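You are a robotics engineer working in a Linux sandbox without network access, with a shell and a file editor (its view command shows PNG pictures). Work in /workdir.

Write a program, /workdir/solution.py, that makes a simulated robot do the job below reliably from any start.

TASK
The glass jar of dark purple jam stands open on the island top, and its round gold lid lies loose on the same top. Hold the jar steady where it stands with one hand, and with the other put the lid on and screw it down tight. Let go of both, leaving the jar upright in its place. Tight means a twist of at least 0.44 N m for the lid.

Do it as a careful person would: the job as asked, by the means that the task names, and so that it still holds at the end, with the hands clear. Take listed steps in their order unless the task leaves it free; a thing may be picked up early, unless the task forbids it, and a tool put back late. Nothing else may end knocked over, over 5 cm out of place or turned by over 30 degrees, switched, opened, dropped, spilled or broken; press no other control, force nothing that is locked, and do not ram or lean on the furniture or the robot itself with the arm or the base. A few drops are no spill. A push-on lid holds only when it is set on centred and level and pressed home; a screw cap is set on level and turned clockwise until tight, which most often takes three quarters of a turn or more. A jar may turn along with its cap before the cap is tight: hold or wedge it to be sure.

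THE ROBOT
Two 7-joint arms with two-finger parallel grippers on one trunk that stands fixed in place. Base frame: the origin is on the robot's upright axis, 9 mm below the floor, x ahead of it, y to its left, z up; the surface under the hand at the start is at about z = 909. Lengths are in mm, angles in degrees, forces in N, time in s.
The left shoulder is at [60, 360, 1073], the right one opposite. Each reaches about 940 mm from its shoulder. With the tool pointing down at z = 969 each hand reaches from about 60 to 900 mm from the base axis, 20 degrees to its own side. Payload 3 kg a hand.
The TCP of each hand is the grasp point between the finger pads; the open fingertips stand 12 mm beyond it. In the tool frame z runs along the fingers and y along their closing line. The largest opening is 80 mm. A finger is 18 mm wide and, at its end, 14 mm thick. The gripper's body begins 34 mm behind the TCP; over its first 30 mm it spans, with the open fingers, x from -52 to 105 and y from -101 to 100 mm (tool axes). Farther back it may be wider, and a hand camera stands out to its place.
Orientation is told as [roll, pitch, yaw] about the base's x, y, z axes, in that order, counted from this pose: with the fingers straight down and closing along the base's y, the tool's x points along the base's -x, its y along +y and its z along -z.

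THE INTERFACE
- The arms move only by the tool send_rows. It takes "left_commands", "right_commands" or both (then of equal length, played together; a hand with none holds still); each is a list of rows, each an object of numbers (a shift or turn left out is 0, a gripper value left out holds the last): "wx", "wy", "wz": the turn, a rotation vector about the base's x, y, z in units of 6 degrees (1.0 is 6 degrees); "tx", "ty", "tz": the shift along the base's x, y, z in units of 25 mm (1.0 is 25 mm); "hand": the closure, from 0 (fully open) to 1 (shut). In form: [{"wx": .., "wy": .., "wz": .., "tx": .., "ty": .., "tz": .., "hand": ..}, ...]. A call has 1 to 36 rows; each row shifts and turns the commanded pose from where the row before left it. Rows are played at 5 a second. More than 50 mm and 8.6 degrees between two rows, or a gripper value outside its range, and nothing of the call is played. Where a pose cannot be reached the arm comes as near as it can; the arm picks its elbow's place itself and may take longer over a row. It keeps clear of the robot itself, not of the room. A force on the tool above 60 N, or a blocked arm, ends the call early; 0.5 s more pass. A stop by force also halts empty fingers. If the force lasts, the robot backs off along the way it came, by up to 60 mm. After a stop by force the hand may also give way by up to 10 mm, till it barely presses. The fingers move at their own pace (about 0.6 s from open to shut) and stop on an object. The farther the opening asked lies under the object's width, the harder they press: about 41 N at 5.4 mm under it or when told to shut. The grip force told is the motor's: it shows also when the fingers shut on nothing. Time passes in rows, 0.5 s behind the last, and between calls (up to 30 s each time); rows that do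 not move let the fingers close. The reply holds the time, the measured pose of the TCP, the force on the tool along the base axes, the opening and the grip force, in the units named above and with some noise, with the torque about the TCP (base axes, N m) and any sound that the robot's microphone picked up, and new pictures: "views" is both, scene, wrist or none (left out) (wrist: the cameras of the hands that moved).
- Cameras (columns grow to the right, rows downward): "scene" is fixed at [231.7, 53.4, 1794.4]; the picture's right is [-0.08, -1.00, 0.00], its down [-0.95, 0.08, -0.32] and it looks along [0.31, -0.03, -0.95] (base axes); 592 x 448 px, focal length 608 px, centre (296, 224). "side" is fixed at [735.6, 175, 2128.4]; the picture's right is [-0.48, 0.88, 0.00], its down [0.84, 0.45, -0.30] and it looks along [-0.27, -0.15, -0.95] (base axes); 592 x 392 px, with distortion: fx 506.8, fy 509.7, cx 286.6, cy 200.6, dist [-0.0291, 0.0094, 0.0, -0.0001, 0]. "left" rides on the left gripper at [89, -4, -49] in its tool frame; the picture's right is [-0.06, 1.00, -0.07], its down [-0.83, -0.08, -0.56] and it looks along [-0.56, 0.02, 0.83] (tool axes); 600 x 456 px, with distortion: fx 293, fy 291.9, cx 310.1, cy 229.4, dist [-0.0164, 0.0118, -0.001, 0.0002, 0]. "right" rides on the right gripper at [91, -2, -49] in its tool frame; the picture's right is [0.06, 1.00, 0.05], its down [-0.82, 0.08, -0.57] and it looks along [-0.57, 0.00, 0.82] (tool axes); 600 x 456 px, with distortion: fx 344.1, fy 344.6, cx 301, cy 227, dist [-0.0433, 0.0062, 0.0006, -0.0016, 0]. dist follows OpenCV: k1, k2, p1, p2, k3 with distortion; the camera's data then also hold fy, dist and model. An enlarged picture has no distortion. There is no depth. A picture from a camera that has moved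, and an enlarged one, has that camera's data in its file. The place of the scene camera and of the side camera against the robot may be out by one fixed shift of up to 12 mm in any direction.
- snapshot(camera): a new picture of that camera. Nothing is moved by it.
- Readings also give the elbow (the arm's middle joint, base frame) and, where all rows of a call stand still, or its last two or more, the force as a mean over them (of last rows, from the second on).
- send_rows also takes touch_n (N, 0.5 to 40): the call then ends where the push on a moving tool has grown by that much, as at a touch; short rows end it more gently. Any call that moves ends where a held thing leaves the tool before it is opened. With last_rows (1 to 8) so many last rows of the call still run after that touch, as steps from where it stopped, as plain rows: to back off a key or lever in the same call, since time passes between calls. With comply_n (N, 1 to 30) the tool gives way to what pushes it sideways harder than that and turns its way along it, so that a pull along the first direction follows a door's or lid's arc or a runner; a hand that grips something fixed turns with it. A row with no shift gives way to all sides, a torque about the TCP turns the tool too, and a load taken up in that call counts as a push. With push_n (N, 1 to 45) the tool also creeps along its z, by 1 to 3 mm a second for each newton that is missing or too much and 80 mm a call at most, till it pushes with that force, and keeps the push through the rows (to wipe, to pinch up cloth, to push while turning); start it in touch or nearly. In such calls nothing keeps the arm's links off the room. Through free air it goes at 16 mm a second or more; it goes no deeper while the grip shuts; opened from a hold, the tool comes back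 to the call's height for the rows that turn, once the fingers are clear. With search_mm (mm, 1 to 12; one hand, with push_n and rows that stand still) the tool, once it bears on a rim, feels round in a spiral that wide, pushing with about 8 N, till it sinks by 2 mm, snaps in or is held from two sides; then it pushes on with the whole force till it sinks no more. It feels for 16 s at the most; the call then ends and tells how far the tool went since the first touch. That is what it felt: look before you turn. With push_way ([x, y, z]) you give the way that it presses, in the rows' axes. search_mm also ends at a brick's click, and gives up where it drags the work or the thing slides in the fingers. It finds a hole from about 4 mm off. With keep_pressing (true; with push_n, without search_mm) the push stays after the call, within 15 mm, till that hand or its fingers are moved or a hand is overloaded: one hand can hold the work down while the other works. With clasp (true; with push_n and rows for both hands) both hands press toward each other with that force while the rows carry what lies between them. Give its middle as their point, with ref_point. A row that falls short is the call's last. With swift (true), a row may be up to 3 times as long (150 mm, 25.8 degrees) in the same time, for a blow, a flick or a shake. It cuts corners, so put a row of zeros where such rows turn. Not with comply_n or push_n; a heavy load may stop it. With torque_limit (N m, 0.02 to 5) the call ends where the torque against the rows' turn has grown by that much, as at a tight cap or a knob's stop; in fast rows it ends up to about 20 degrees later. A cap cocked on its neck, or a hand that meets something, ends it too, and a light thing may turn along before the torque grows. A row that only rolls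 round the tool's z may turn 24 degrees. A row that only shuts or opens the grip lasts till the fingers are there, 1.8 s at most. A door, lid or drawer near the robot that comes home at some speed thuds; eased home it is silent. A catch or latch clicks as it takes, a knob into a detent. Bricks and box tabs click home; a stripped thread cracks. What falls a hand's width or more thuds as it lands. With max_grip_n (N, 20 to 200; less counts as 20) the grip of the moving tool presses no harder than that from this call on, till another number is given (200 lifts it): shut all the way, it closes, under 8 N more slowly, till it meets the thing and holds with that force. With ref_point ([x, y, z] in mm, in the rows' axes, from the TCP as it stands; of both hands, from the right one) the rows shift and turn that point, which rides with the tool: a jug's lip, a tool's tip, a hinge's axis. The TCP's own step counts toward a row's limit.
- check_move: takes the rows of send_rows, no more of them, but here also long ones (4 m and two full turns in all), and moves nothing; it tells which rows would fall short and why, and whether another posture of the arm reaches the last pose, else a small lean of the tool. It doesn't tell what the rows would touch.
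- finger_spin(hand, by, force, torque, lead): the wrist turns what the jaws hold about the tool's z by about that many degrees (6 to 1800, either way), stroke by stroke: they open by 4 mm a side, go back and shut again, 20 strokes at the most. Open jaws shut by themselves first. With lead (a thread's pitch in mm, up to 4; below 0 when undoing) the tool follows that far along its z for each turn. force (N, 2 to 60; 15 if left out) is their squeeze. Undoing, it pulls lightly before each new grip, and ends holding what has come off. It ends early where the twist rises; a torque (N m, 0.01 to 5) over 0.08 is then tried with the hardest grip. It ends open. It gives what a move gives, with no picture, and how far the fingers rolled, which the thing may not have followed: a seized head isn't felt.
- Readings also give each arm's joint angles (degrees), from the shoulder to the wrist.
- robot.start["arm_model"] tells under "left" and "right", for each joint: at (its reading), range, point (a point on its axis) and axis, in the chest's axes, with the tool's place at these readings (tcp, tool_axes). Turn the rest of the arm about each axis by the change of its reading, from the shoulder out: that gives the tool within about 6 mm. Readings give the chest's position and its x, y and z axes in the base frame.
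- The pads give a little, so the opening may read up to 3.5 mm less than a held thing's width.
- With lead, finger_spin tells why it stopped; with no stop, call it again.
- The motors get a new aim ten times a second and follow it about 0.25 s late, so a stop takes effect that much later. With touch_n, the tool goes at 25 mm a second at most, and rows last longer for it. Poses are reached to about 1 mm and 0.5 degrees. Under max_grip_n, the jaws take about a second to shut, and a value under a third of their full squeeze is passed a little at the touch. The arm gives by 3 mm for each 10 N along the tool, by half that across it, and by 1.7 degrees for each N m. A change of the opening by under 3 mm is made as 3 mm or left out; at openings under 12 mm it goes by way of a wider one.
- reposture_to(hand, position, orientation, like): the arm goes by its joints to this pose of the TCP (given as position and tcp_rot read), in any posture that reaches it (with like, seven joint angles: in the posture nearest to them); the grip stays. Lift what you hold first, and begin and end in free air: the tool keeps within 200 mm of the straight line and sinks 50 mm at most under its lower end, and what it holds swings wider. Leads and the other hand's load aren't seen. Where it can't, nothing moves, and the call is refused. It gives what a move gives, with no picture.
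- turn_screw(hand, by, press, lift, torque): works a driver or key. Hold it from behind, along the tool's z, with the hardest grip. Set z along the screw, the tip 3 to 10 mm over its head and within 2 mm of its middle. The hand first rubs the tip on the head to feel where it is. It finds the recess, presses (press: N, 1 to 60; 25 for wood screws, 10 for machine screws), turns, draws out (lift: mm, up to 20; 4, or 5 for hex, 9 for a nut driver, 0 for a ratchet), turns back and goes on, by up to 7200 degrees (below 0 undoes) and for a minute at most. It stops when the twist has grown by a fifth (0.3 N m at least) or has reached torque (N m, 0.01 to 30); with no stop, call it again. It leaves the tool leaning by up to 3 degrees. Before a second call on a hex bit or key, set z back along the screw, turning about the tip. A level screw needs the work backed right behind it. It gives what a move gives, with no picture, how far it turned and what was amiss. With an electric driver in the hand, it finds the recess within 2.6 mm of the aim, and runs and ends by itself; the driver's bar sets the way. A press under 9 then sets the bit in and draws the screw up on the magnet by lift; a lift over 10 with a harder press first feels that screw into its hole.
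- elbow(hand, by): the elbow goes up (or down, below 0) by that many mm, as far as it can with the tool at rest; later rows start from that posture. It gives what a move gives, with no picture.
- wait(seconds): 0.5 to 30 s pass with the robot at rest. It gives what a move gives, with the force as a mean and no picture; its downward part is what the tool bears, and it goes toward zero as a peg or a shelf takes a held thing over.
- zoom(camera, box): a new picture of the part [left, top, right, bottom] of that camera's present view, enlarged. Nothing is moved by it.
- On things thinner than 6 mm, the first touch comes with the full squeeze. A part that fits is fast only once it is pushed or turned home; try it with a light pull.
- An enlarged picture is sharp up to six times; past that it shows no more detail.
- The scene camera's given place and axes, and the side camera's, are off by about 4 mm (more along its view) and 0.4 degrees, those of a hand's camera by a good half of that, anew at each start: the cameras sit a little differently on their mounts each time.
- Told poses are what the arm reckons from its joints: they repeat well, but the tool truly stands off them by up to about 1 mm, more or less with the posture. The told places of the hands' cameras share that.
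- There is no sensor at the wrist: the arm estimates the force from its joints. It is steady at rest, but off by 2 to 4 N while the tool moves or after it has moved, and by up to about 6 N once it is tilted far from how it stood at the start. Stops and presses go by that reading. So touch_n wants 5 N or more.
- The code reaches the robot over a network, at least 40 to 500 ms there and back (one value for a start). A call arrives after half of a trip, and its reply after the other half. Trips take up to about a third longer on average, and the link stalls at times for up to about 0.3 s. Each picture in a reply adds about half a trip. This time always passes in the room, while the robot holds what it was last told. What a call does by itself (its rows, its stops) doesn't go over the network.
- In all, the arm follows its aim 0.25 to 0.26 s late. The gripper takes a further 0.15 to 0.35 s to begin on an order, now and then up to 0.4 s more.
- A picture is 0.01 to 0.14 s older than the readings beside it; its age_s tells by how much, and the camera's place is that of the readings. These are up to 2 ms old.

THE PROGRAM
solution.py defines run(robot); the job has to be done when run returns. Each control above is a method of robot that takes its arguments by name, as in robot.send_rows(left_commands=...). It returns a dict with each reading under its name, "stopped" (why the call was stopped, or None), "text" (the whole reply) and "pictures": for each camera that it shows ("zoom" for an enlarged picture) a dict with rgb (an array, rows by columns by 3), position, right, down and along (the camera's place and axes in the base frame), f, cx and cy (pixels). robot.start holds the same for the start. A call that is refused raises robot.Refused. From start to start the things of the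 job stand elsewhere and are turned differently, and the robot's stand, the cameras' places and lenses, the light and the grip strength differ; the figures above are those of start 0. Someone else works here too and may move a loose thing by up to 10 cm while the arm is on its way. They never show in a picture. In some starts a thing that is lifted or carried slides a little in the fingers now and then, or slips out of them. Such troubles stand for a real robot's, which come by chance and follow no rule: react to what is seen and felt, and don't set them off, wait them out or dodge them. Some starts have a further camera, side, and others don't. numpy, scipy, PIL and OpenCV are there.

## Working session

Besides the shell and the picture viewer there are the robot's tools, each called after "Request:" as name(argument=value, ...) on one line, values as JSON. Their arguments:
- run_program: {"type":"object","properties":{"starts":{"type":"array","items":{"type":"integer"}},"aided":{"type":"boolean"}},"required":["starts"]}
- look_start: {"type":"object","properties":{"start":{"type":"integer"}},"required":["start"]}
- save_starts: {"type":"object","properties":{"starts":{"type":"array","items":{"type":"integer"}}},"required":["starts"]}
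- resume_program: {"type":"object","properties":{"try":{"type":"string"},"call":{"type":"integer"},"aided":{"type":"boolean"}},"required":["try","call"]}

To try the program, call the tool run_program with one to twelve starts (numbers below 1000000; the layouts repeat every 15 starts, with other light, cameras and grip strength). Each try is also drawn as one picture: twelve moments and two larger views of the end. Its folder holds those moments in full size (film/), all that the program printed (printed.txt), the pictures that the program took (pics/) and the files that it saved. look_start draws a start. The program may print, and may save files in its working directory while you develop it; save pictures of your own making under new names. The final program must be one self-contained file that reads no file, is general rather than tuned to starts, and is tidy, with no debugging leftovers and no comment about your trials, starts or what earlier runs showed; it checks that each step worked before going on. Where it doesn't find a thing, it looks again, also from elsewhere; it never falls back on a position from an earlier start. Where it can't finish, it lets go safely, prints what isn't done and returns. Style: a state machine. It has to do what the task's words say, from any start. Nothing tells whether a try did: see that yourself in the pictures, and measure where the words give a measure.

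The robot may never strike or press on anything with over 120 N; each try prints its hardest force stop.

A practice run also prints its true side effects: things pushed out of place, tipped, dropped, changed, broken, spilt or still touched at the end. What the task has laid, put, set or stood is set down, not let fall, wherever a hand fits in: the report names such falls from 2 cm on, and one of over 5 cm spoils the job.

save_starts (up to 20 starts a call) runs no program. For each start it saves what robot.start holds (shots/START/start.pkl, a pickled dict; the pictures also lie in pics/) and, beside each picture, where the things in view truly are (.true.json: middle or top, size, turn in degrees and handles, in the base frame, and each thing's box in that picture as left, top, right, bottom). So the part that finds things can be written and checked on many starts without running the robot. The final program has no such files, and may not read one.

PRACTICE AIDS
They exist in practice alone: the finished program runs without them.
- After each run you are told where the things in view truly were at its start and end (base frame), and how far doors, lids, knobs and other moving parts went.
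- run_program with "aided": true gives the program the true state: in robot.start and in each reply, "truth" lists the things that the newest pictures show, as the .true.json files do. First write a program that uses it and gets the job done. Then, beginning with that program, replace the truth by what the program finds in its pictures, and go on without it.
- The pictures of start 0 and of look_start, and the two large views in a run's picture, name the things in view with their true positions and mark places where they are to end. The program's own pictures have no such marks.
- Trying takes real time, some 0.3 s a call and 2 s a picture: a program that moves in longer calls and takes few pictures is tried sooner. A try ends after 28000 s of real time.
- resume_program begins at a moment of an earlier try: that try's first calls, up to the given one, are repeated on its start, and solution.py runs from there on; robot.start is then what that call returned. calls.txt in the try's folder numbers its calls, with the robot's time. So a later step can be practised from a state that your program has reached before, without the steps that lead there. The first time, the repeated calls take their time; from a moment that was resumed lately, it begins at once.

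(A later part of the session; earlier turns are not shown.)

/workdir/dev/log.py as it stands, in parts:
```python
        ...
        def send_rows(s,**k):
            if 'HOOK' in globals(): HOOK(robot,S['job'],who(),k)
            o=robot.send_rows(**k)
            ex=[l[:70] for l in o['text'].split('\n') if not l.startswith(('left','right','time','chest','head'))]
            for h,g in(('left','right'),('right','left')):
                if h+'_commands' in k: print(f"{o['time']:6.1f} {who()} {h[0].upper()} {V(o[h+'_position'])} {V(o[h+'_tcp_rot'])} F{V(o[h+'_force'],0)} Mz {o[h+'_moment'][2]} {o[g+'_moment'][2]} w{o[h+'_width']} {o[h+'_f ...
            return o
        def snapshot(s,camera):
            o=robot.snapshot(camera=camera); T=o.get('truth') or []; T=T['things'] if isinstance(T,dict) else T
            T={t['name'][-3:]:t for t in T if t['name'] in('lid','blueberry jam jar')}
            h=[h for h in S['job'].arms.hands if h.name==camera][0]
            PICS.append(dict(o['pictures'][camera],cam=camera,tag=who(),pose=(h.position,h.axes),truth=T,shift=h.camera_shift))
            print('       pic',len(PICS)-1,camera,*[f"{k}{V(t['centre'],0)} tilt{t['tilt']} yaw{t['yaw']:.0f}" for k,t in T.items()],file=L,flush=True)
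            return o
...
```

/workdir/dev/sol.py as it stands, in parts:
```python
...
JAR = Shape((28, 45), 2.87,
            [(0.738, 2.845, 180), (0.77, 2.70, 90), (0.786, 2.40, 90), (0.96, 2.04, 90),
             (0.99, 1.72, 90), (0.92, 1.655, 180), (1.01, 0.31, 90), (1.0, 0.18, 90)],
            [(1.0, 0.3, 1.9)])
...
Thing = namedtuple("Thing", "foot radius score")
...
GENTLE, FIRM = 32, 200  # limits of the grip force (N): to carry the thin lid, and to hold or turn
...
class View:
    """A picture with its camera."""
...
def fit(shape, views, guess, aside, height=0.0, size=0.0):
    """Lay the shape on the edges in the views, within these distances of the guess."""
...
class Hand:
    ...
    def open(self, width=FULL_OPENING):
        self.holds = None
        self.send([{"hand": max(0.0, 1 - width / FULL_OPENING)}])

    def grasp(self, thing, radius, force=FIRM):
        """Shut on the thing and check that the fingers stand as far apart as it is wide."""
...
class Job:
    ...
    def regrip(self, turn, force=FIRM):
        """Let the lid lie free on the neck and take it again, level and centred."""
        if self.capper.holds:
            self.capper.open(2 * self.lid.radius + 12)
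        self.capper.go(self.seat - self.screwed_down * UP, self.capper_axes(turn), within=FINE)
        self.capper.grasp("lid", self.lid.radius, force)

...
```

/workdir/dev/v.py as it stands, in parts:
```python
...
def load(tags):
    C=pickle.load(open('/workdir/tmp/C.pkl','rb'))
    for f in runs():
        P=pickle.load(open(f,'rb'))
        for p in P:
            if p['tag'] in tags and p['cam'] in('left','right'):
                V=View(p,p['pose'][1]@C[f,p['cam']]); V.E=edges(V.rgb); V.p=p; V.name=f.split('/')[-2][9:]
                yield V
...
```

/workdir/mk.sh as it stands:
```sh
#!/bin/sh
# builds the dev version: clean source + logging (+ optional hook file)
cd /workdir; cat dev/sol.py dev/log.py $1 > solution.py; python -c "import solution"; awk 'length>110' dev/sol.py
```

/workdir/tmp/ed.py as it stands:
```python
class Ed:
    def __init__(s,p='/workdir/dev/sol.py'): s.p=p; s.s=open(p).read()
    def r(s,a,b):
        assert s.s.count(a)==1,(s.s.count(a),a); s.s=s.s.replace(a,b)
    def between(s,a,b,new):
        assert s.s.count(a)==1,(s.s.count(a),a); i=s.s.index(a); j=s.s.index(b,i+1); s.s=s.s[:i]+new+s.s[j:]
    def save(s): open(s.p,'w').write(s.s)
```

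Request:
run_program(starts=[1005,2011,3017,4023,5029,6035,7041,8047,9053,10059,11065,12071])

```text
start 1005: the program ran to its end; ended at 195 s after 100 calls; force stops 0; side effects: none; picture: runs/048_start1005/film.png
truly, at the start (base frame, mm): blueberry jam jar middle [493.0, -34.0, 963.0], turned 61.0 degrees; felt pad middle [750.0, -286.0, 911.0], turned -76.0 degrees; lid middle [643.0, 129.0, 917.0], turned -34.0 degrees; felt pad middle [775.0, -263.0, 911.0], turned -2.0 degrees; felt pad backing card middle [782.0, -280.0, 910.0], turned -48.0 degrees; felt pad middle [773.0, -311.0, 911.0], turned -39.0 degrees; felt pad middle [797.0, -288.0, 911.0], turned 35.0 degrees; bare wooden block middle [826.0, -422.0, 928.0], turned -39.0 degrees; bare wooden block middle [744.0, -514.0, 928.0], turned -90.0 degrees; gold wooden block middle [906.0, -393.0, 928.0], turned -32.0 degrees; jewelled tray foot middle [964.0, -266.0, 944.0], turned -78.0 degrees; small mirror tile middle [825.0, -485.0, 910.0], turned -89.0 degrees; jewelled tray foot middle [884.0, 73.0, 944.0], turned -80.0 degrees; small mirror tile middle [820.0, -518.0, 912.0], turned -123.0 degrees; small mirror tile middle [863.0, -483.0, 910.0], turned -96.0 degrees; small mirror tile middle [820.0, -518.0, 910.0], turned -120.0 degrees
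truly, at the end (base frame, mm): blueberry jam jar middle [492.0, -34.0, 963.0], turned 59.0 degrees
truly, parts that move: left island drawer slides from 0 (shut) to 329 (open) mm: 0 at the start, 0 to 0 on the way, 0 at the end
TAKE_LID: the lid left the right hand
The lid went on by 274 degrees, to a twist of about 1.14 N m.

start 2011: the program ran to its end; ended at 166 s after 80 calls; force stops 0; side effects: none; picture: runs/048_start2011/film.png
truly, at the start (base frame, mm): blueberry jam jar middle [588.0, -295.0, 934.0], turned -60.0 degrees; lid middle [577.0, 167.0, 892.0], turned -123.0 degrees; jewelled tray foot middle [901.0, 103.0, 919.0], turned -76.0 degrees; bare wooden block middle [794.0, -351.0, 904.0], turned -73.0 degrees; bare wooden block middle [831.0, -413.0, 904.0], turned -92.0 degrees; rhinestone strip middle [771.0, -562.0, 887.0], turned -40.0 degrees; rhinestone strip middle [779.0, -553.0, 887.0], turned -40.0 degrees; rhinestone strip middle [786.0, -543.0, 887.0], turned -40.0 degrees; rhinestone strip middle [794.0, -534.0, 887.0], turned -40.0 degrees; gem backing card middle [792.0, -536.0, 886.0], turned -40.0 degrees; rhinestone strip middle [802.0, -525.0, 887.0], turned -40.0 degrees; felt pad middle [941.0, 112.0, 902.0], turned 113.0 degrees; felt pad middle [785.0, -223.0, 887.0], turned -79.0 degrees; felt pad middle [806.0, -250.0, 887.0], turned -42.0 degrees; felt pad middle [965.0, 27.0, 902.0], turned 150.0 degrees; felt pad backing card middle [816.0, -220.0, 886.0], turned -51.0 degrees
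truly, at the end (base frame, mm): blueberry jam jar middle [586.0, -294.0, 934.0], turned -62.0 degrees; lid middle [586.0, -294.0, 980.0], turned 35.0 degrees
truly, parts that move: left island drawer slides from 0 (shut) to 326 (open) mm: 0 at the start, 0 to 0 on the way, 0 at the end; right island drawer slides from 0 (shut) to 326 (open) mm: 0 at the start, 0 to 0 on the way, 0 at the end
The lid went on by 278 degrees, to a twist of about 1.08 N m.

start 3017: the program ran to its end; ended at 502 s after 222 calls; force stops 0; side effects: none; picture: runs/048_start3017/film.png
truly, at the start (base frame, mm): blueberry jam jar middle [755.0, -102.0, 944.0], turned -129.0 degrees; lid middle [584.0, 142.0, 903.0], turned -82.0 degrees; bare wooden block middle [809.0, -391.0, 915.0], turned -148.0 degrees; bare wooden block middle [831.0, -286.0, 915.0], turned -92.0 degrees; felt pad middle [820.0, -174.0, 898.0], turned -83.0 degrees; felt pad middle [840.0, -201.0, 898.0], turned -46.0 degrees; felt pad backing card middle [852.0, -172.0, 897.0], turned -55.0 degrees; felt pad middle [847.0, -155.0, 898.0], turned -9.0 degrees; jewelled tray foot middle [906.0, 175.0, 931.0], turned -72.0 degrees; felt pad middle [866.0, -183.0, 898.0], turned 28.0 degrees
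truly, at the end (base frame, mm): blueberry jam jar middle [755.0, -101.0, 944.0], turned -131.0 degrees
truly, parts that move: left island drawer slides from 0 (shut) to 324 (open) mm: 0 at the start, 0 to 0 on the way, 0 at the end
TAKE_LID: the lid left the right hand
TAKE_LID: the lid left the right hand
HOLD_JAR: the lid left the right hand
TURN_OVER: the lid left the right hand
The lid went on by 274 degrees, to a twist of about 1.09 N m.

start 4023: the program ran to its end; ended at 173 s after 82 calls; force stops 0; side effects: none; picture: runs/048_start4023/film.png
truly, at the start (base frame, mm): blueberry jam jar middle [687.0, 93.0, 958.0], turned -95.0 degrees; lid middle [568.0, 171.0, 915.0], turned -126.0 degrees; felt pad middle [843.0, -171.0, 910.0], turned -78.0 degrees; felt pad middle [868.0, -149.0, 910.0], turned -4.0 degrees
truly, at the end (base frame, mm): blueberry jam jar middle [687.0, 93.0, 958.0], turned -96.0 degrees
truly, parts that move: left island drawer slides from 0 (shut) to 331 (open) mm: 0 at the start, 0 to 0 on the way, 0 at the end
The lid went on by 274 degrees, to a twist of about 1.11 N m.

start 5029: the program ran to its end; ended at 185 s after 84 calls; force stops 0; side effects: none; picture: runs/048_start5029/film.png
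truly, at the start (base frame, mm): blueberry jam jar middle [676.0, -191.0, 907.0], turned -158.0 degrees; lid middle [694.0, 58.0, 864.0], turned -49.0 degrees; felt pad middle [669.0, -314.0, 859.0], turned -73.0 degrees; felt pad middle [691.0, -291.0, 859.0], turned 1.0 degrees; felt pad middle [692.0, -337.0, 859.0], turned -36.0 degrees; felt pad backing card middle [699.0, -307.0, 857.0], turned -45.0 degrees; felt pad middle [714.0, -314.0, 859.0], turned 38.0 degrees; jewelled tray foot middle [895.0, 33.0, 890.0], turned -84.0 degrees; felt pad middle [936.0, 36.0, 873.0], turned 105.0 degrees; bare wooden block middle [713.0, -495.0, 875.0], turned -96.0 degrees
truly, at the end (base frame, mm): blueberry jam jar middle [676.0, -190.0, 907.0], turned -159.0 degrees
truly, parts that move: left island drawer slides from 0 (shut) to 316 (open) mm: 0 at the start, 0 to 0 on the way, 0 at the end
The lid went on by 277 degrees, to a twist of about 0.91 N m.

start 6035: the program ran to its end; ended at 213 s after 100 calls; force stops 0; side effects: none; picture: runs/048_start6035/film.png
truly, at the start (base frame, mm): blueberry jam jar middle [683.0, -15.0, 1014.0], turned -107.0 degrees; lid middle [721.0, 126.0, 966.0], turned -98.0 degrees; felt pad middle [806.0, -278.0, 960.0], turned -63.0 degrees; felt pad middle [825.0, -249.0, 960.0], turned 11.0 degrees; felt pad backing card middle [837.0, -264.0, 959.0], turned -35.0 degrees; felt pad middle [835.0, -298.0, 960.0], turned -26.0 degrees; felt pad middle [855.0, -269.0, 960.0], turned 48.0 degrees
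truly, at the end (base frame, mm): blueberry jam jar middle [682.0, -15.0, 1014.0], turned -108.0 degrees
truly, parts that move: left island drawer slides from 0 (shut) to 349 (open) mm: 0 at the start, 0 to 0 on the way, 0 at the end
The lid went on by 274 degrees, to a twist of about 0.97 N m.

start 7041: the program ran to its end; ended at 145 s after 81 calls; force stops 0; side effects: none; picture: runs/048_start7041/film.png
truly, at the start (base frame, mm): blueberry jam jar middle [680.0, -93.0, 925.0], turned -89.0 degrees; felt pad middle [812.0, -206.0, 880.0], turned -88.0 degrees; felt pad middle [829.0, -235.0, 880.0], turned -51.0 degrees; felt pad backing card middle [843.0, -207.0, 879.0], turned -60.0 degrees; felt pad middle [840.0, -190.0, 880.0], turned -14.0 degrees; felt pad middle [856.0, -219.0, 880.0], turned 23.0 degrees; bare wooden block middle [883.0, -289.0, 897.0], turned -136.0 degrees; lid middle [660.0, 132.0, 885.0], turned -39.0 degrees; bare wooden block middle [887.0, -442.0, 897.0], turned -52.0 degrees
truly, at the end (base frame, mm): blueberry jam jar middle [678.0, -94.0, 925.0], turned -90.0 degrees
truly, parts that move: left island drawer slides from 0 (shut) to 321 (open) mm: 0 at the start, 0 to 0 on the way, 0 at the end
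The lid went on by 274 degrees, to a twist of about 1.05 N m.

start 8047: the program ran to its end; ended at 216 s after 102 calls; force stops 0; side effects: none; picture: runs/048_start8047/film.png
truly, at the start (base frame, mm): blueberry jam jar middle [754.0, -110.0, 1011.0], turned 141.0 degrees; lid middle [663.0, 201.0, 962.0], turned -107.0 degrees; felt pad middle [766.0, -256.0, 957.0], turned -128.0 degrees; felt pad middle [792.0, -231.0, 957.0], turned -165.0 degrees; felt pad middle [790.0, -281.0, 957.0], turned -54.0 degrees; felt pad backing card middle [799.0, -264.0, 955.0], turned -137.0 degrees; felt pad middle [816.0, -256.0, 957.0], turned -91.0 degrees; bare wooden block middle [770.0, -443.0, 975.0], turned -155.0 degrees
truly, at the end (base frame, mm): blueberry jam jar middle [754.0, -110.0, 1011.0], turned 140.0 degrees
truly, parts that move: left island drawer slides from 0 (shut) to 351 (open) mm: 0 at the start, 0 to 0 on the way, 0 at the end
The lid went on by 274 degrees, to a twist of about 1.06 N m.

start 9053: the program ran to its end; ended at 157 s after 80 calls; force stops 0; side effects: none; picture: runs/048_start9053/film.png
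truly, at the start (base frame, mm): blueberry jam jar middle [700.0, -50.0, 1011.0], turned 148.0 degrees; lid middle [600.0, 191.0, 961.0], turned -62.0 degrees; felt pad middle [796.0, -221.0, 955.0], turned -101.0 degrees; felt pad middle [808.0, -187.0, 955.0], turned -138.0 degrees
truly, at the end (base frame, mm): blueberry jam jar middle [700.0, -50.0, 1011.0], turned 147.0 degrees
truly, parts that move: left island drawer slides from 0 (shut) to 352 (open) mm: 0 at the start, 0 to 0 on the way, 0 at the end
The lid went on by 273 degrees, to a twist of about 1.15 N m.

start 10059: the program ran to its end; ended at 157 s after 78 calls; force stops 0; side effects: none; picture: runs/048_start10059/film.png
truly, at the start (base frame, mm): blueberry jam jar middle [542.0, 160.0, 906.0], turned 100.0 degrees; lid middle [689.0, 247.0, 862.0], turned -74.0 degrees; felt pad middle [755.0, -113.0, 857.0], turned -122.0 degrees; felt pad middle [753.0, -145.0, 857.0], turned -85.0 degrees; felt pad middle [786.0, -115.0, 857.0], turned -48.0 degrees; felt pad backing card middle [780.0, -131.0, 855.0], turned -94.0 degrees; felt pad middle [784.0, -148.0, 857.0], turned -11.0 degrees; bare wooden block middle [808.0, -231.0, 873.0], turned -70.0 degrees
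truly, at the end (base frame, mm): blueberry jam jar middle [544.0, 162.0, 906.0], turned 98.0 degrees
truly, parts that move: left island drawer slides from 0 (shut) to 315 (open) mm: 0 at the start, 0 to 0 on the way, 0 at the end
The lid went on by 274 degrees, to a twist of about 1.23 N m.

start 11065: the program ran to its end; ended at 297 s after 148 calls; force stops 0; side effects: none; picture: runs/048_start11065/film.png
truly, at the start (base frame, mm): blueberry jam jar middle [586.0, 1.0, 1004.0], turned -84.0 degrees; lid middle [678.0, 203.0, 959.0], turned -58.0 degrees
truly, at the end (base frame, mm): blueberry jam jar middle [594.0, 0.0, 1004.0], turned -85.0 degrees
truly, parts that move: left island drawer slides from 0 (shut) to 349 (open) mm: 0 at the start, 0 to 0 on the way, 0 at the end
HOLD_JAR: the lid left the left hand
TAKE_LID: the lid left the right hand
The lid went on by 273 degrees, to a twist of about 0.94 N m.

start 12071: the program ran to its end; ended at 179 s after 82 calls; force stops 0; side effects: none; picture: runs/048_start12071/film.png
truly, at the start (base frame, mm): blueberry jam jar middle [522.0, -380.0, 908.0], turned 39.0 degrees; lid middle [624.0, 17.0, 867.0], turned -43.0 degrees
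truly, at the end (base frame, mm): blueberry jam jar middle [522.0, -379.0, 908.0], turned 38.0 degrees; lid middle [522.0, -379.0, 951.0], turned 99.0 degrees
truly, parts that move: left island drawer slides from 0 (shut) to 316 (open) mm: 0 at the start, 0 to 0 on the way, 0 at the end; right island drawer slides from 0 (shut) to 316 (open) mm: 0 at the start, 0 to 0 on the way, 0 at the end
The lid went on by 273 degrees, to a twist of about 1.06 N m.
```

```bash
cd /workdir && ls runs/048_start11065 runs/048_start11065/film; ls runs/048_start11065/pics | grep png | tail -4; cat > tmp/sheet.py <<'E'
import sys,glob,numpy as np
from PIL import Image,ImageDraw
ds=sorted(sum([glob.glob(f'/workdir/runs/{a}_start*') for a in sys.argv[1:]],[]),key=lambda d:int(d.split('start')[1]))
T=[]
for d in ds:
    P=sorted(glob.glob(d+'/pics/*.png'))
    a=Image.open(P[-2]).convert('RGB').crop((150,0,450,380)).resize((180,228)); b=Image.open(P[-1]).convert('RGB').crop((130,50,470,430)).resize((204,228))
    im=Image.new('RGB',(384,228)); im.paste(a,(0,0)); im.paste(b,(180,0)); ImageDraw.Draw(im).text((3,3),d.split('start')[1],fill=(0,255,0)); T.append(np.array(im))
while len(T)%3: T.append(T[0]*0)
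Image.fromarray(np.vstack([np.hstack(T[i:i+3]) for i in range(0,len(T),3)])).save('/workdir/tmp/sheet.png')
E
python tmp/sheet.py 048
```

```text
runs/048_start11065:
calls.txt
film
film.png
pics
printed.txt
solution.py

runs/048_start11065/film:
00_0s.png
01_25s.png
02_48s.png
03_69s.png
04_89s.png
05_109s.png
06_126s.png
07_153s.png
08_184s.png
09_218s.png
10_258s.png
11_297s.png
121_left.png
166_right.png
171_right.png
172_left.png
```

View /workdir/tmp/sheet.png

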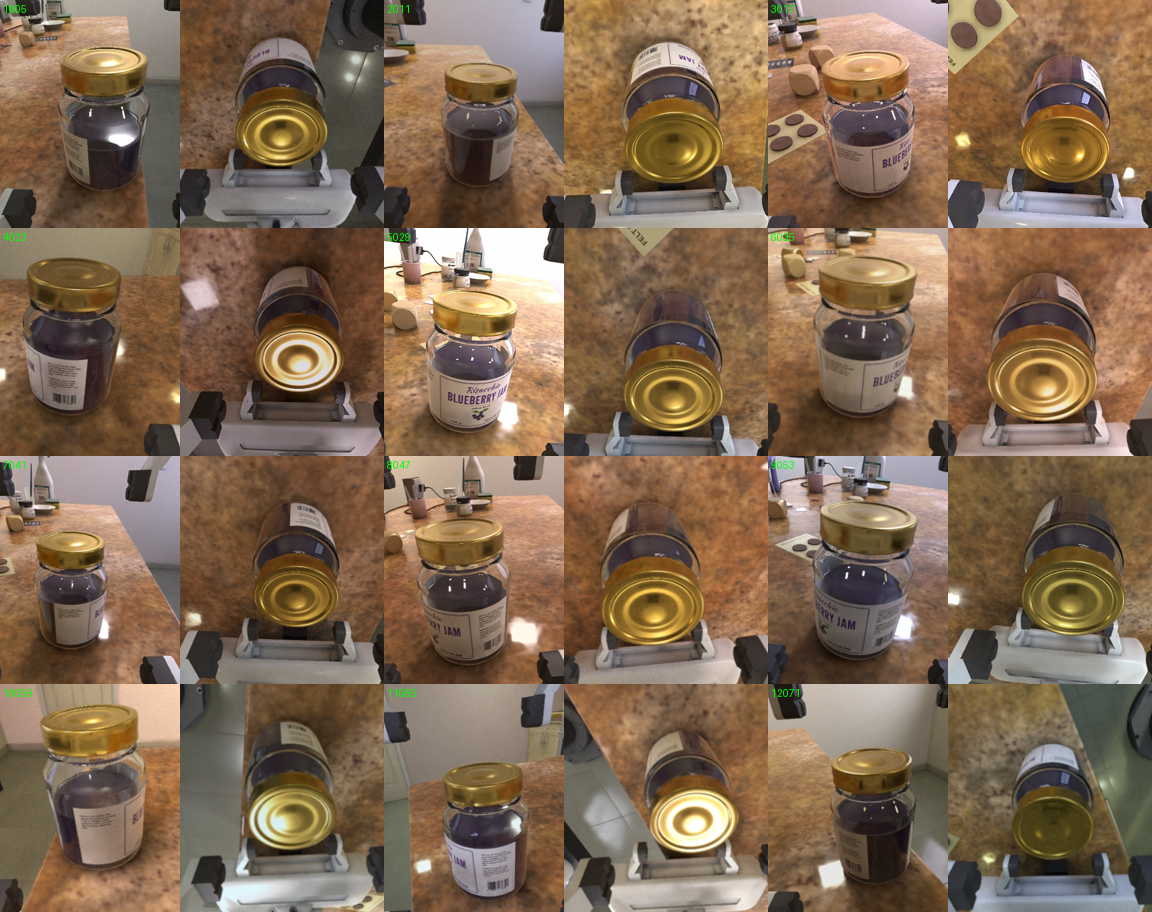

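View /workdir/runs/048_start11065/film.png

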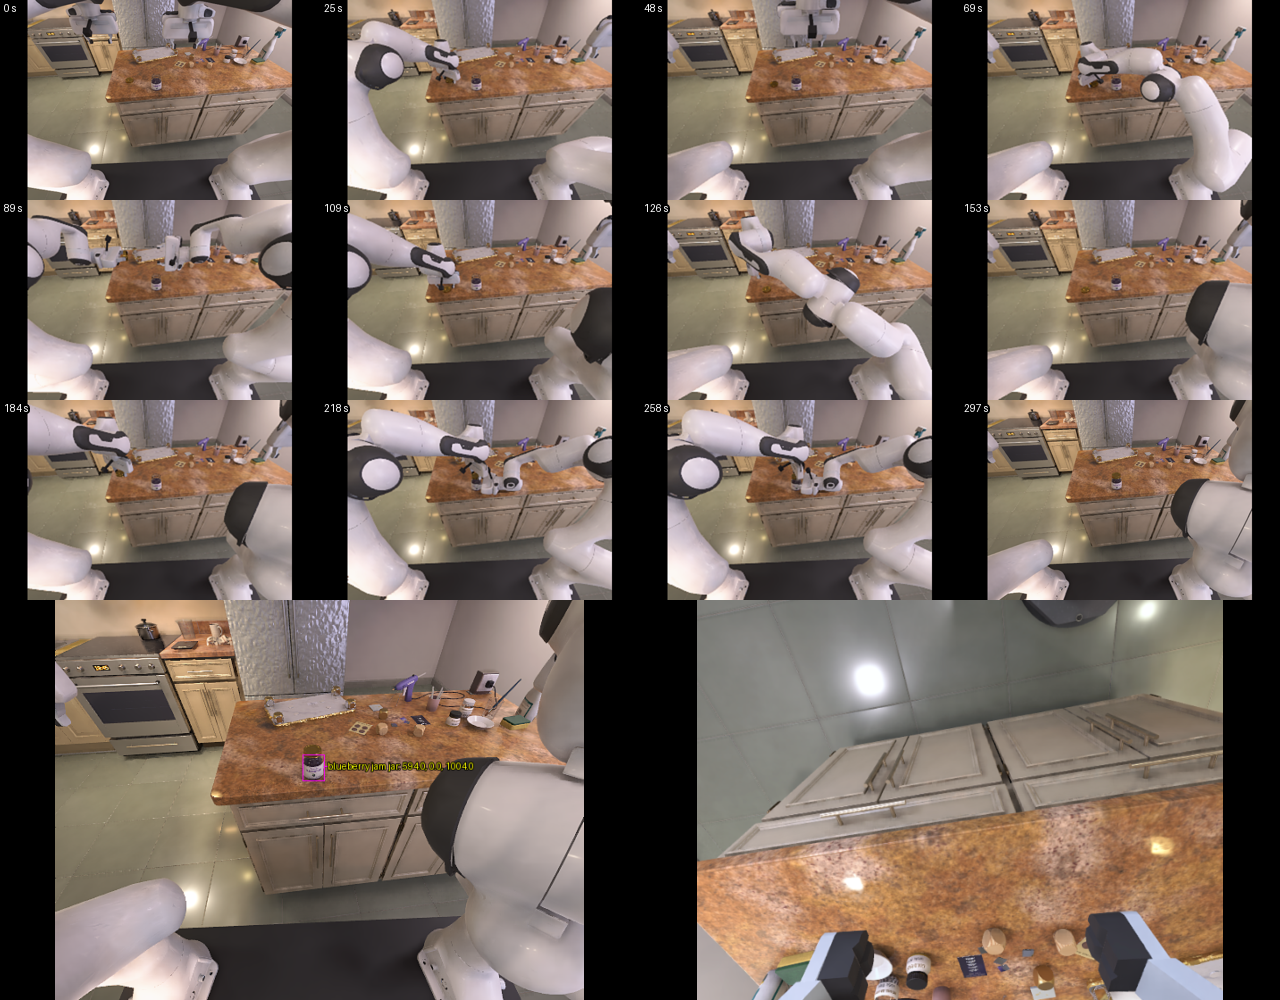

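```bash
cd /workdir && ./mk.sh
```

```text
(no output)
```

Request:
run_program(starts=[11065], aided=true)

```text
start 11065: the program ran to its end; ended at 142 s after 81 calls; force stops 0; side effects: none; picture: runs/049_start11065/film.png
truly, at the start (base frame, mm): blueberry jam jar middle [586.0, 1.0, 1004.0], turned -84.0 degrees; lid middle [678.0, 203.0, 959.0], turned -58.0 degrees
truly, at the end (base frame, mm): blueberry jam jar middle [587.0, 1.0, 1004.0], turned -85.0 degrees
truly, parts that move: left island drawer slides from 0 (shut) to 349 (open) mm: 0 at the start, 0 to 0 on the way, 0 at the end
The lid went on by 274 degrees, to a twist of about 1.05 N m.
```

```bash
cd /workdir && cp dev/sol.py solution.py; ls runs/048_start11065/pics | grep png | tr '\n' ' '; python - <<'E'
import numpy as np,glob
from PIL import Image
F=sorted(glob.glob('/workdir/runs/048_start11065/film/*.png')); im=Image.open(F[0]); print(im.size)
W,H=im.size; cx,cy=int(W*(312-55)/529),int(H*165/400)
T=[np.array(Image.open(f).convert('RGB').crop((cx-110,cy-70,cx+60,cy+40)).resize((340,220),Image.LANCZOS)) for f in F]
Image.fromarray(np.vstack([np.hstack(T[i:i+4]) for i in (0,4,8)])).save('/workdir/tmp/a.png')
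E
cat runs/048_start11065/pics/171_right.json | head -c 600
```

```text
000_left.png 000_right.png 000_scene.png 000_side.png 002_left.png 003_right.png 007_left.png 010_left.png 025_left.png 026_right.png 030_right.png 033_right.png 067_left.png 068_right.png 072_right.png 074_right.png 089_left.png 090_right.png 094_left.png 096_left.png 107_right.png 109_right.png 112_right.png 116_right.png 118_left.png 121_left.png 166_right.png 171_right.png 172_left.png (640, 400)
{"position": [558.9, -132.4, 1097.7], "right": [0.9722, -0.2119, -0.1], "down": [-0.1926, -0.48, -0.8559], "along": [0.1334, 0.8513, -0.5074], "f": 310.3, "cx": 294.4, "cy": 222.6, "fy": 309.9, "dist": [0.0088, 0.0071, 0.0004, 0.0007, 0], "model": "radial", "age_s": 0.053}
```

```bash
cd /workdir && python - <<'E'
import numpy as np,glob,json,sys
sys.path.insert(0,'dev'); from sol import *
from PIL import Image
d='/workdir/runs/048_start11065/pics/'
for n in '002_left 003_right 025_left 026_right 067_left 068_right 089_left 090_right 107_right 109_right 112_right 116_right 118_left 121_left 166_right 171_right'.split():
    p=json.load(open(d+n+'.json')); p['rgb']=np.array(Image.open(d+n+'.png').convert('RGB'))
    t=fit(JAR,[View(p)],Thing(np.array([590,0,953.]),35.5,0),16,size=1.5); print(n,t.foot.round(1),round(t.radius,1),round(t.score,2))
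E
```

```text
002_left [5.853e+02 9.000e-01 9.530e+02] 36.5 0.78
003_right [590.9  -1.8 953. ] 36.5 0.87
025_left [5.855e+02 2.000e-01 9.530e+02] 36.5 0.77
026_right [591.   -1.2 953. ] 36.5 0.89
067_left [5.856e+02 4.000e-01 9.530e+02] 36.5 0.76
068_right [590.5  -1.4 953. ] 36.3 0.86
089_left [585.1   1.7 953. ] 36.5 0.85
090_right [590.5  -2.5 953. ] 36.2 0.88
107_right [583.6  -1.7 953. ] 35.9 0.85
109_right [ 5.834e+02 -6.000e-01  9.530e+02] 35.5 0.86
112_right [ 5.836e+02 -2.000e-01  9.530e+02] 35.4 0.9
116_right [584.1   3.2 953. ] 35.1 0.5
118_left [587.4   1.6 953. ] 36.2 0.72
121_left [585.6   4.8 953. ] 35.1 0.69
166_right [583.3   1.1 953. ] 35.9 0.66
171_right [591.   -2.9 953. ] 35.3 0.7
```

View /workdir/tmp/a.png

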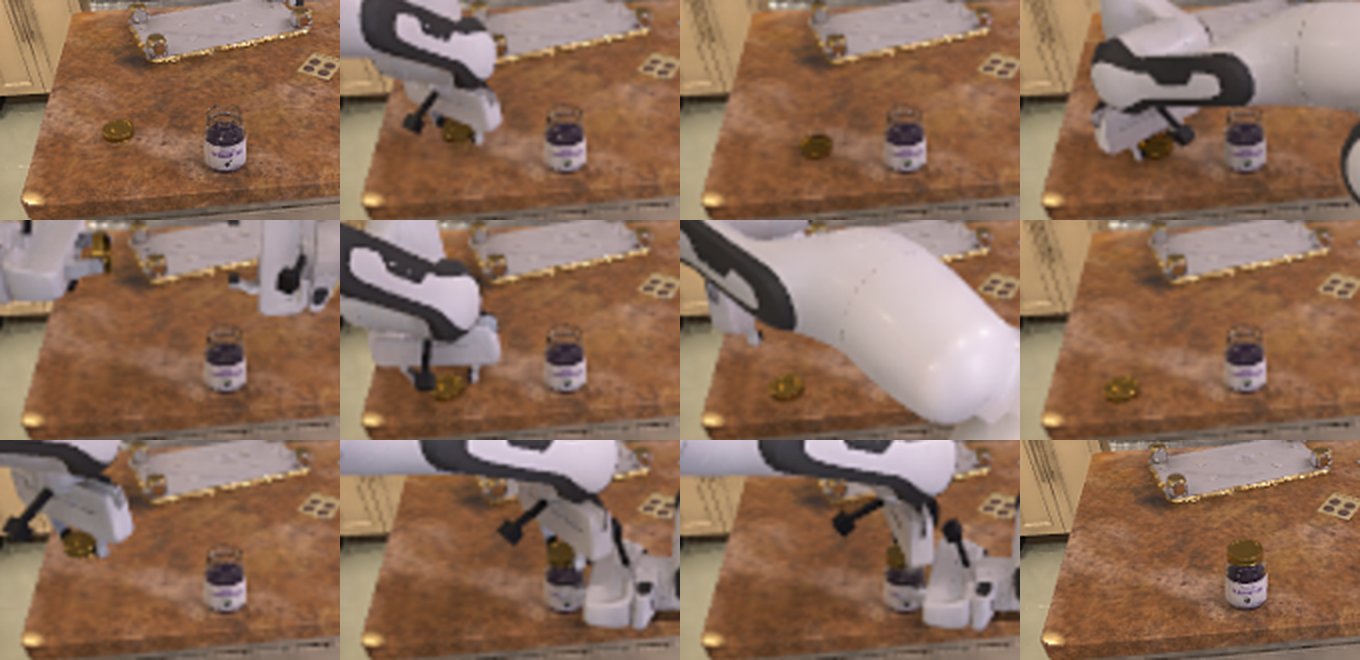

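```bash
cd /workdir && tail -14 runs/048_start11065/calls.txt; cat > solution.py <<'E'
import numpy as np
def run(robot):
    def V(a,p=1): return '['+' '.join(f'{x:.{p}f}' for x in a)+']'
    def show(tag,o): print(tag,*[f"{h[0]} {V(o[h+'_position'])} F{V(o[h+'_force'],0)} M{V(o[h+'_moment'],2)} w{o[h+'_width']} {o[h+'_finger_force']:.0f}" for h in('left',)],V(o['left_tcp_rot']),o['stopped'])
    def s(tag,**k): show(tag,robot.send_rows(**k))
    def t(c):
        o=robot.snapshot(camera=c); T=o.get('truth') or []; T=T['things'] if isinstance(T,dict) else T
        print([(t['name'][-3:],t['centre'],t['yaw'],t['tilt']) for t in T if t['name'] in('lid','blueberry jam jar')])
    show('start',robot.start); t('right'); t('left')
    s('open',left_commands=[{'hand':0}]); t('right'); t('left')
    s('up',left_commands=[{'tz':20/25/3}]*3+[{}]); t('right'); t('left')
E
```

```text
135 278.5 s send_rows
136 278.5 s snapshot
137 280.4 s send_rows
138 281.6 s send_rows
139 282.9 s send_rows
140 283.9 s send_rows
141 283.9 s snapshot
142 284.0 s snapshot
143 284.9 s send_rows
144 285.6 s send_rows
145 288.2 s send_rows
146 290.1 s send_rows
147 294.0 s send_rows
148 297.4 s send_rows
```

Request:
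resume_program(try="048_start11065", call=137, aided=true)

```text
start 11065: the program ran to its end; ended at 283 s after 8 calls; force stops 0; side effects: the hand isn't clear of food; picture: runs/050_start11065/film.png
truly, at the start (base frame, mm): blueberry jam jar middle [586.0, 1.0, 1004.0], turned -84.0 degrees; lid middle [678.0, 203.0, 959.0], turned -58.0 degrees
truly, at the end (base frame, mm): blueberry jam jar middle [593.0, 0.0, 1004.0], turned -85.0 degrees; lid middle [593.0, 0.0, 1052.0], turned -152.0 degrees; left island drawer middle [712.0, -27.0, 789.0], slid to 0.0 (shut 0.0, open 349.0); bare wooden block middle [868.0, -307.0, 972.0], turned -78.0 degrees; felt pad backing card middle [919.0, -224.0, 952.0], turned -122.0 degrees; jewelled tray foot middle [958.0, 148.0, 989.0], turned -73.0 degrees
truly, parts that move: left island drawer slides from 0 (shut) to 349 (open) mm: 0 at the start, 0 to 0 on the way, 0 at the end
start l [585.7 2.2 1059.6] F[0 -2 -0] M[0.15 0.20 0.20] w60.0 43 [-0.3 0.1 -100.4] None
[('jar', [585.0, 2.0, 1004.0], -85.0, 0), ('lid', [585.0, 2.0, 1052.0], -152.0, 0)]
[('jar', [585.0, 2.0, 1004.0], -85.0, 0), ('lid', [585.0, 2.0, 1052.0], -152.0, 0)]
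open l [585.7 2.2 1059.6] F[0 -2 -0] M[0.22 0.18 0.19] w79.8 0 [-0.3 0.1 -100.4] None
[('jar', [593.0, 0.0, 1004.0], -85.0, 0), ('lid', [593.0, 0.0, 1052.0], -152.0, 0)]
[('jar', [593.0, 0.0, 1004.0], -85.0, 0), ('lid', [593.0, 0.0, 1052.0], -152.0, 0)]
up l [585.8 2.1 1079.8] F[1 -3 -1] M[0.38 0.26 0.02] w79.8 0 [-0.3 0.1 -100.4] None
[('jar', [593.0, 0.0, 1004.0], -85.0, 0), ('lid', [593.0, 0.0, 1052.0], -152.0, 0)]
[('jar', [593.0, 0.0, 1004.0], -85.0, 0), ('lid', [593.0, 0.0, 1052.0], -152.0, 0)]
```

```bash
cd /workdir && cat > tmp/eh.py <<'E'
import numpy as np
def run(robot):
    def V(a,p=1): return '['+' '.join(f'{x:.{p}f}' for x in a)+']'
    def s(tag,rows,**k):
        o=robot.send_rows(left_commands=rows,views='wrist',**k); h='left'
        T=o.get('truth') or []; T=T['things'] if isinstance(T,dict) else T
        print(tag,f"{V(o[h+'_position'])} F{V(o[h+'_force'],0)} w{o[h+'_width']} {o[h+'_finger_force']:.0f}",o['stopped'],[(t['centre'],t['tilt']) for t in T if t['name'] in('blueberry jam jar',)])
E
cat tmp/eh.py - > solution.py <<'E'
    s('open',[{'hand':0}])
    s('away',[{'tx':.08}]*3+[{}])
    s('side',[{'ty':.08}]*3+[{}])
    s('up',[{'tz':.08}]*3+[{}])
E
```

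```text
(no output)
```

Request:
resume_program(try="048_start11065", call=137, aided=true)

```text
start 11065: the program ran to its end; ended at 286 s after 4 calls; force stops 0; side effects: the hand isn't clear of food; picture: runs/051_start11065/film.png
truly, at the start (base frame, mm): blueberry jam jar middle [586.0, 1.0, 1004.0], turned -84.0 degrees; lid middle [678.0, 203.0, 959.0], turned -58.0 degrees
truly, at the end (base frame, mm): blueberry jam jar middle [594.0, 0.0, 1004.0], turned -85.0 degrees; lid middle [594.0, 0.0, 1052.0], turned -152.0 degrees; left island drawer middle [712.0, -27.0, 789.0], slid to 0.0 (shut 0.0, open 349.0); bare wooden block middle [868.0, -307.0, 972.0], turned -78.0 degrees; felt pad backing card middle [919.0, -224.0, 952.0], turned -122.0 degrees; jewelled tray foot middle [958.0, 148.0, 989.0], turned -73.0 degrees
truly, parts that move: left island drawer slides from 0 (shut) to 349 (open) mm: 0 at the start, 0 to 0 on the way, 0 at the end
open [585.7 2.2 1059.6] F[0 -2 0] w79.8 0 None [([594.0, 0.0, 1004.0], 0)]
away [591.6 1.9 1059.9] F[0 -3 -0] w79.8 0 None [([594.0, 0.0, 1004.0], 0)]
side [591.8 7.9 1060.0] F[0 -3 -0] w79.8 0 None [([594.0, 0.0, 1004.0], 0)]
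up [591.9 8.0 1066.5] F[-1 -2 -1] w79.8 0 None [([594.0, 0.0, 1004.0], 0)]
```

```bash
cd /workdir && cat tmp/eh.py - > solution.py <<'E'
    s('ease',[{'hand':1},{}],max_grip_n=20)
    s('open',[{'hand':0}])
    for f in (200,200,200,32,32,20):
        s(f'shut{f}',[{'hand':1},{},{}],max_grip_n=f)
        s('open',[{'hand':0}])
E
```

```text
(no output)
```

Request:
resume_program(try="048_start11065", call=137, aided=true)

```text
start 11065: the program ran to its end; ended at 303 s after 14 calls; force stops 0; side effects: the hand isn't clear of food; picture: runs/052_start11065/film.png
truly, at the start (base frame, mm): blueberry jam jar middle [586.0, 1.0, 1004.0], turned -84.0 degrees; lid middle [678.0, 203.0, 959.0], turned -58.0 degrees
truly, at the end (base frame, mm): blueberry jam jar middle [585.0, 1.0, 1004.0], turned -85.0 degrees; lid middle [585.0, 1.0, 1052.0], turned -152.0 degrees; left island drawer middle [712.0, -27.0, 789.0], slid to 0.0 (shut 0.0, open 349.0); bare wooden block middle [868.0, -307.0, 972.0], turned -78.0 degrees; felt pad backing card middle [919.0, -224.0, 952.0], turned -122.0 degrees; jewelled tray foot middle [958.0, 148.0, 989.0], turned -73.0 degrees
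truly, parts that move: left island drawer slides from 0 (shut) to 349 (open) mm: 0 at the start, 0 to 0 on the way, 0 at the end
ease [585.7 2.2 1059.6] F[0 -2 -0] w60.0 22 None [([585.0, 2.0, 1004.0], 0)]
open [585.8 2.2 1059.8] F[0 -2 0] w80.2 0 None [([595.0, 0.0, 1004.0], 0)]
shut200 [585.7 2.3 1059.9] F[0 -2 -0] w60.0 43 None [([585.0, 1.0, 1004.0], 0)]
open [585.7 2.3 1059.9] F[1 -2 -0] w79.8 0 None [([585.0, 1.0, 1004.0], 0)]
shut200 [585.7 2.3 1059.9] F[0 -2 -0] w60.0 43 None [([585.0, 1.0, 1004.0], 0)]
open [585.7 2.3 1059.9] F[0 -2 -0] w79.8 0 None [([585.0, 1.0, 1004.0], 0)]
shut200 [585.7 2.3 1059.9] F[0 -2 -0] w60.0 43 None [([585.0, 1.0, 1004.0], 0)]
open [585.7 2.3 1059.9] F[0 -2 -0] w79.8 0 None [([585.0, 1.0, 1004.0], 0)]
shut32 [585.7 2.3 1059.9] F[0 -2 -0] w60.0 26 None [([585.0, 1.0, 1004.0], 0)]
open [585.7 2.3 1059.9] F[0 -2 -0] w80.2 0 None [([585.0, 1.0, 1004.0], 0)]
shut32 [585.7 2.3 1059.9] F[0 -2 -0] w60.0 26 None [([585.0, 1.0, 1004.0], 0)]
open [585.7 2.3 1059.9] F[1 -2 -0] w80.2 0 None [([585.0, 1.0, 1004.0], 0)]
shut20 [585.7 2.3 1059.9] F[0 -2 -0] w60.0 17 None [([585.0, 1.0, 1004.0], 0)]
open [585.7 2.3 1059.9] F[0 -2 -0] w80.2 0 None [([585.0, 1.0, 1004.0], 0)]
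```

```bash
cd /workdir && PYTHONPATH=tmp python - <<'E'
from ed import Ed
e=Ed()
e.r('def regrip(self, turn, force=FIRM):','def regrip(self, turn):')
e.r('self.capper.grasp("lid", self.lid.radius, force)','self.capper.grasp("lid", self.lid.radius)')
e.save()
E
grep -n "regrip(" dev/sol.py; cp dev/sol.py solution.py && python -c "import solution"; python -c "print([s%15 for s in (13077,14083,15089,16088,17002,18015,19021,20027,21033,22039,23046,24056)])"
```

```text
748:        self.regrip(HALF_STROKE)
763:            self.regrip(turn)
779:        self.regrip(0)
812:            self.regrip(-HALF_STROKE)
962:    def regrip(self, turn):
[12, 13, 14, 8, 7, 0, 1, 2, 3, 4, 6, 11]
```

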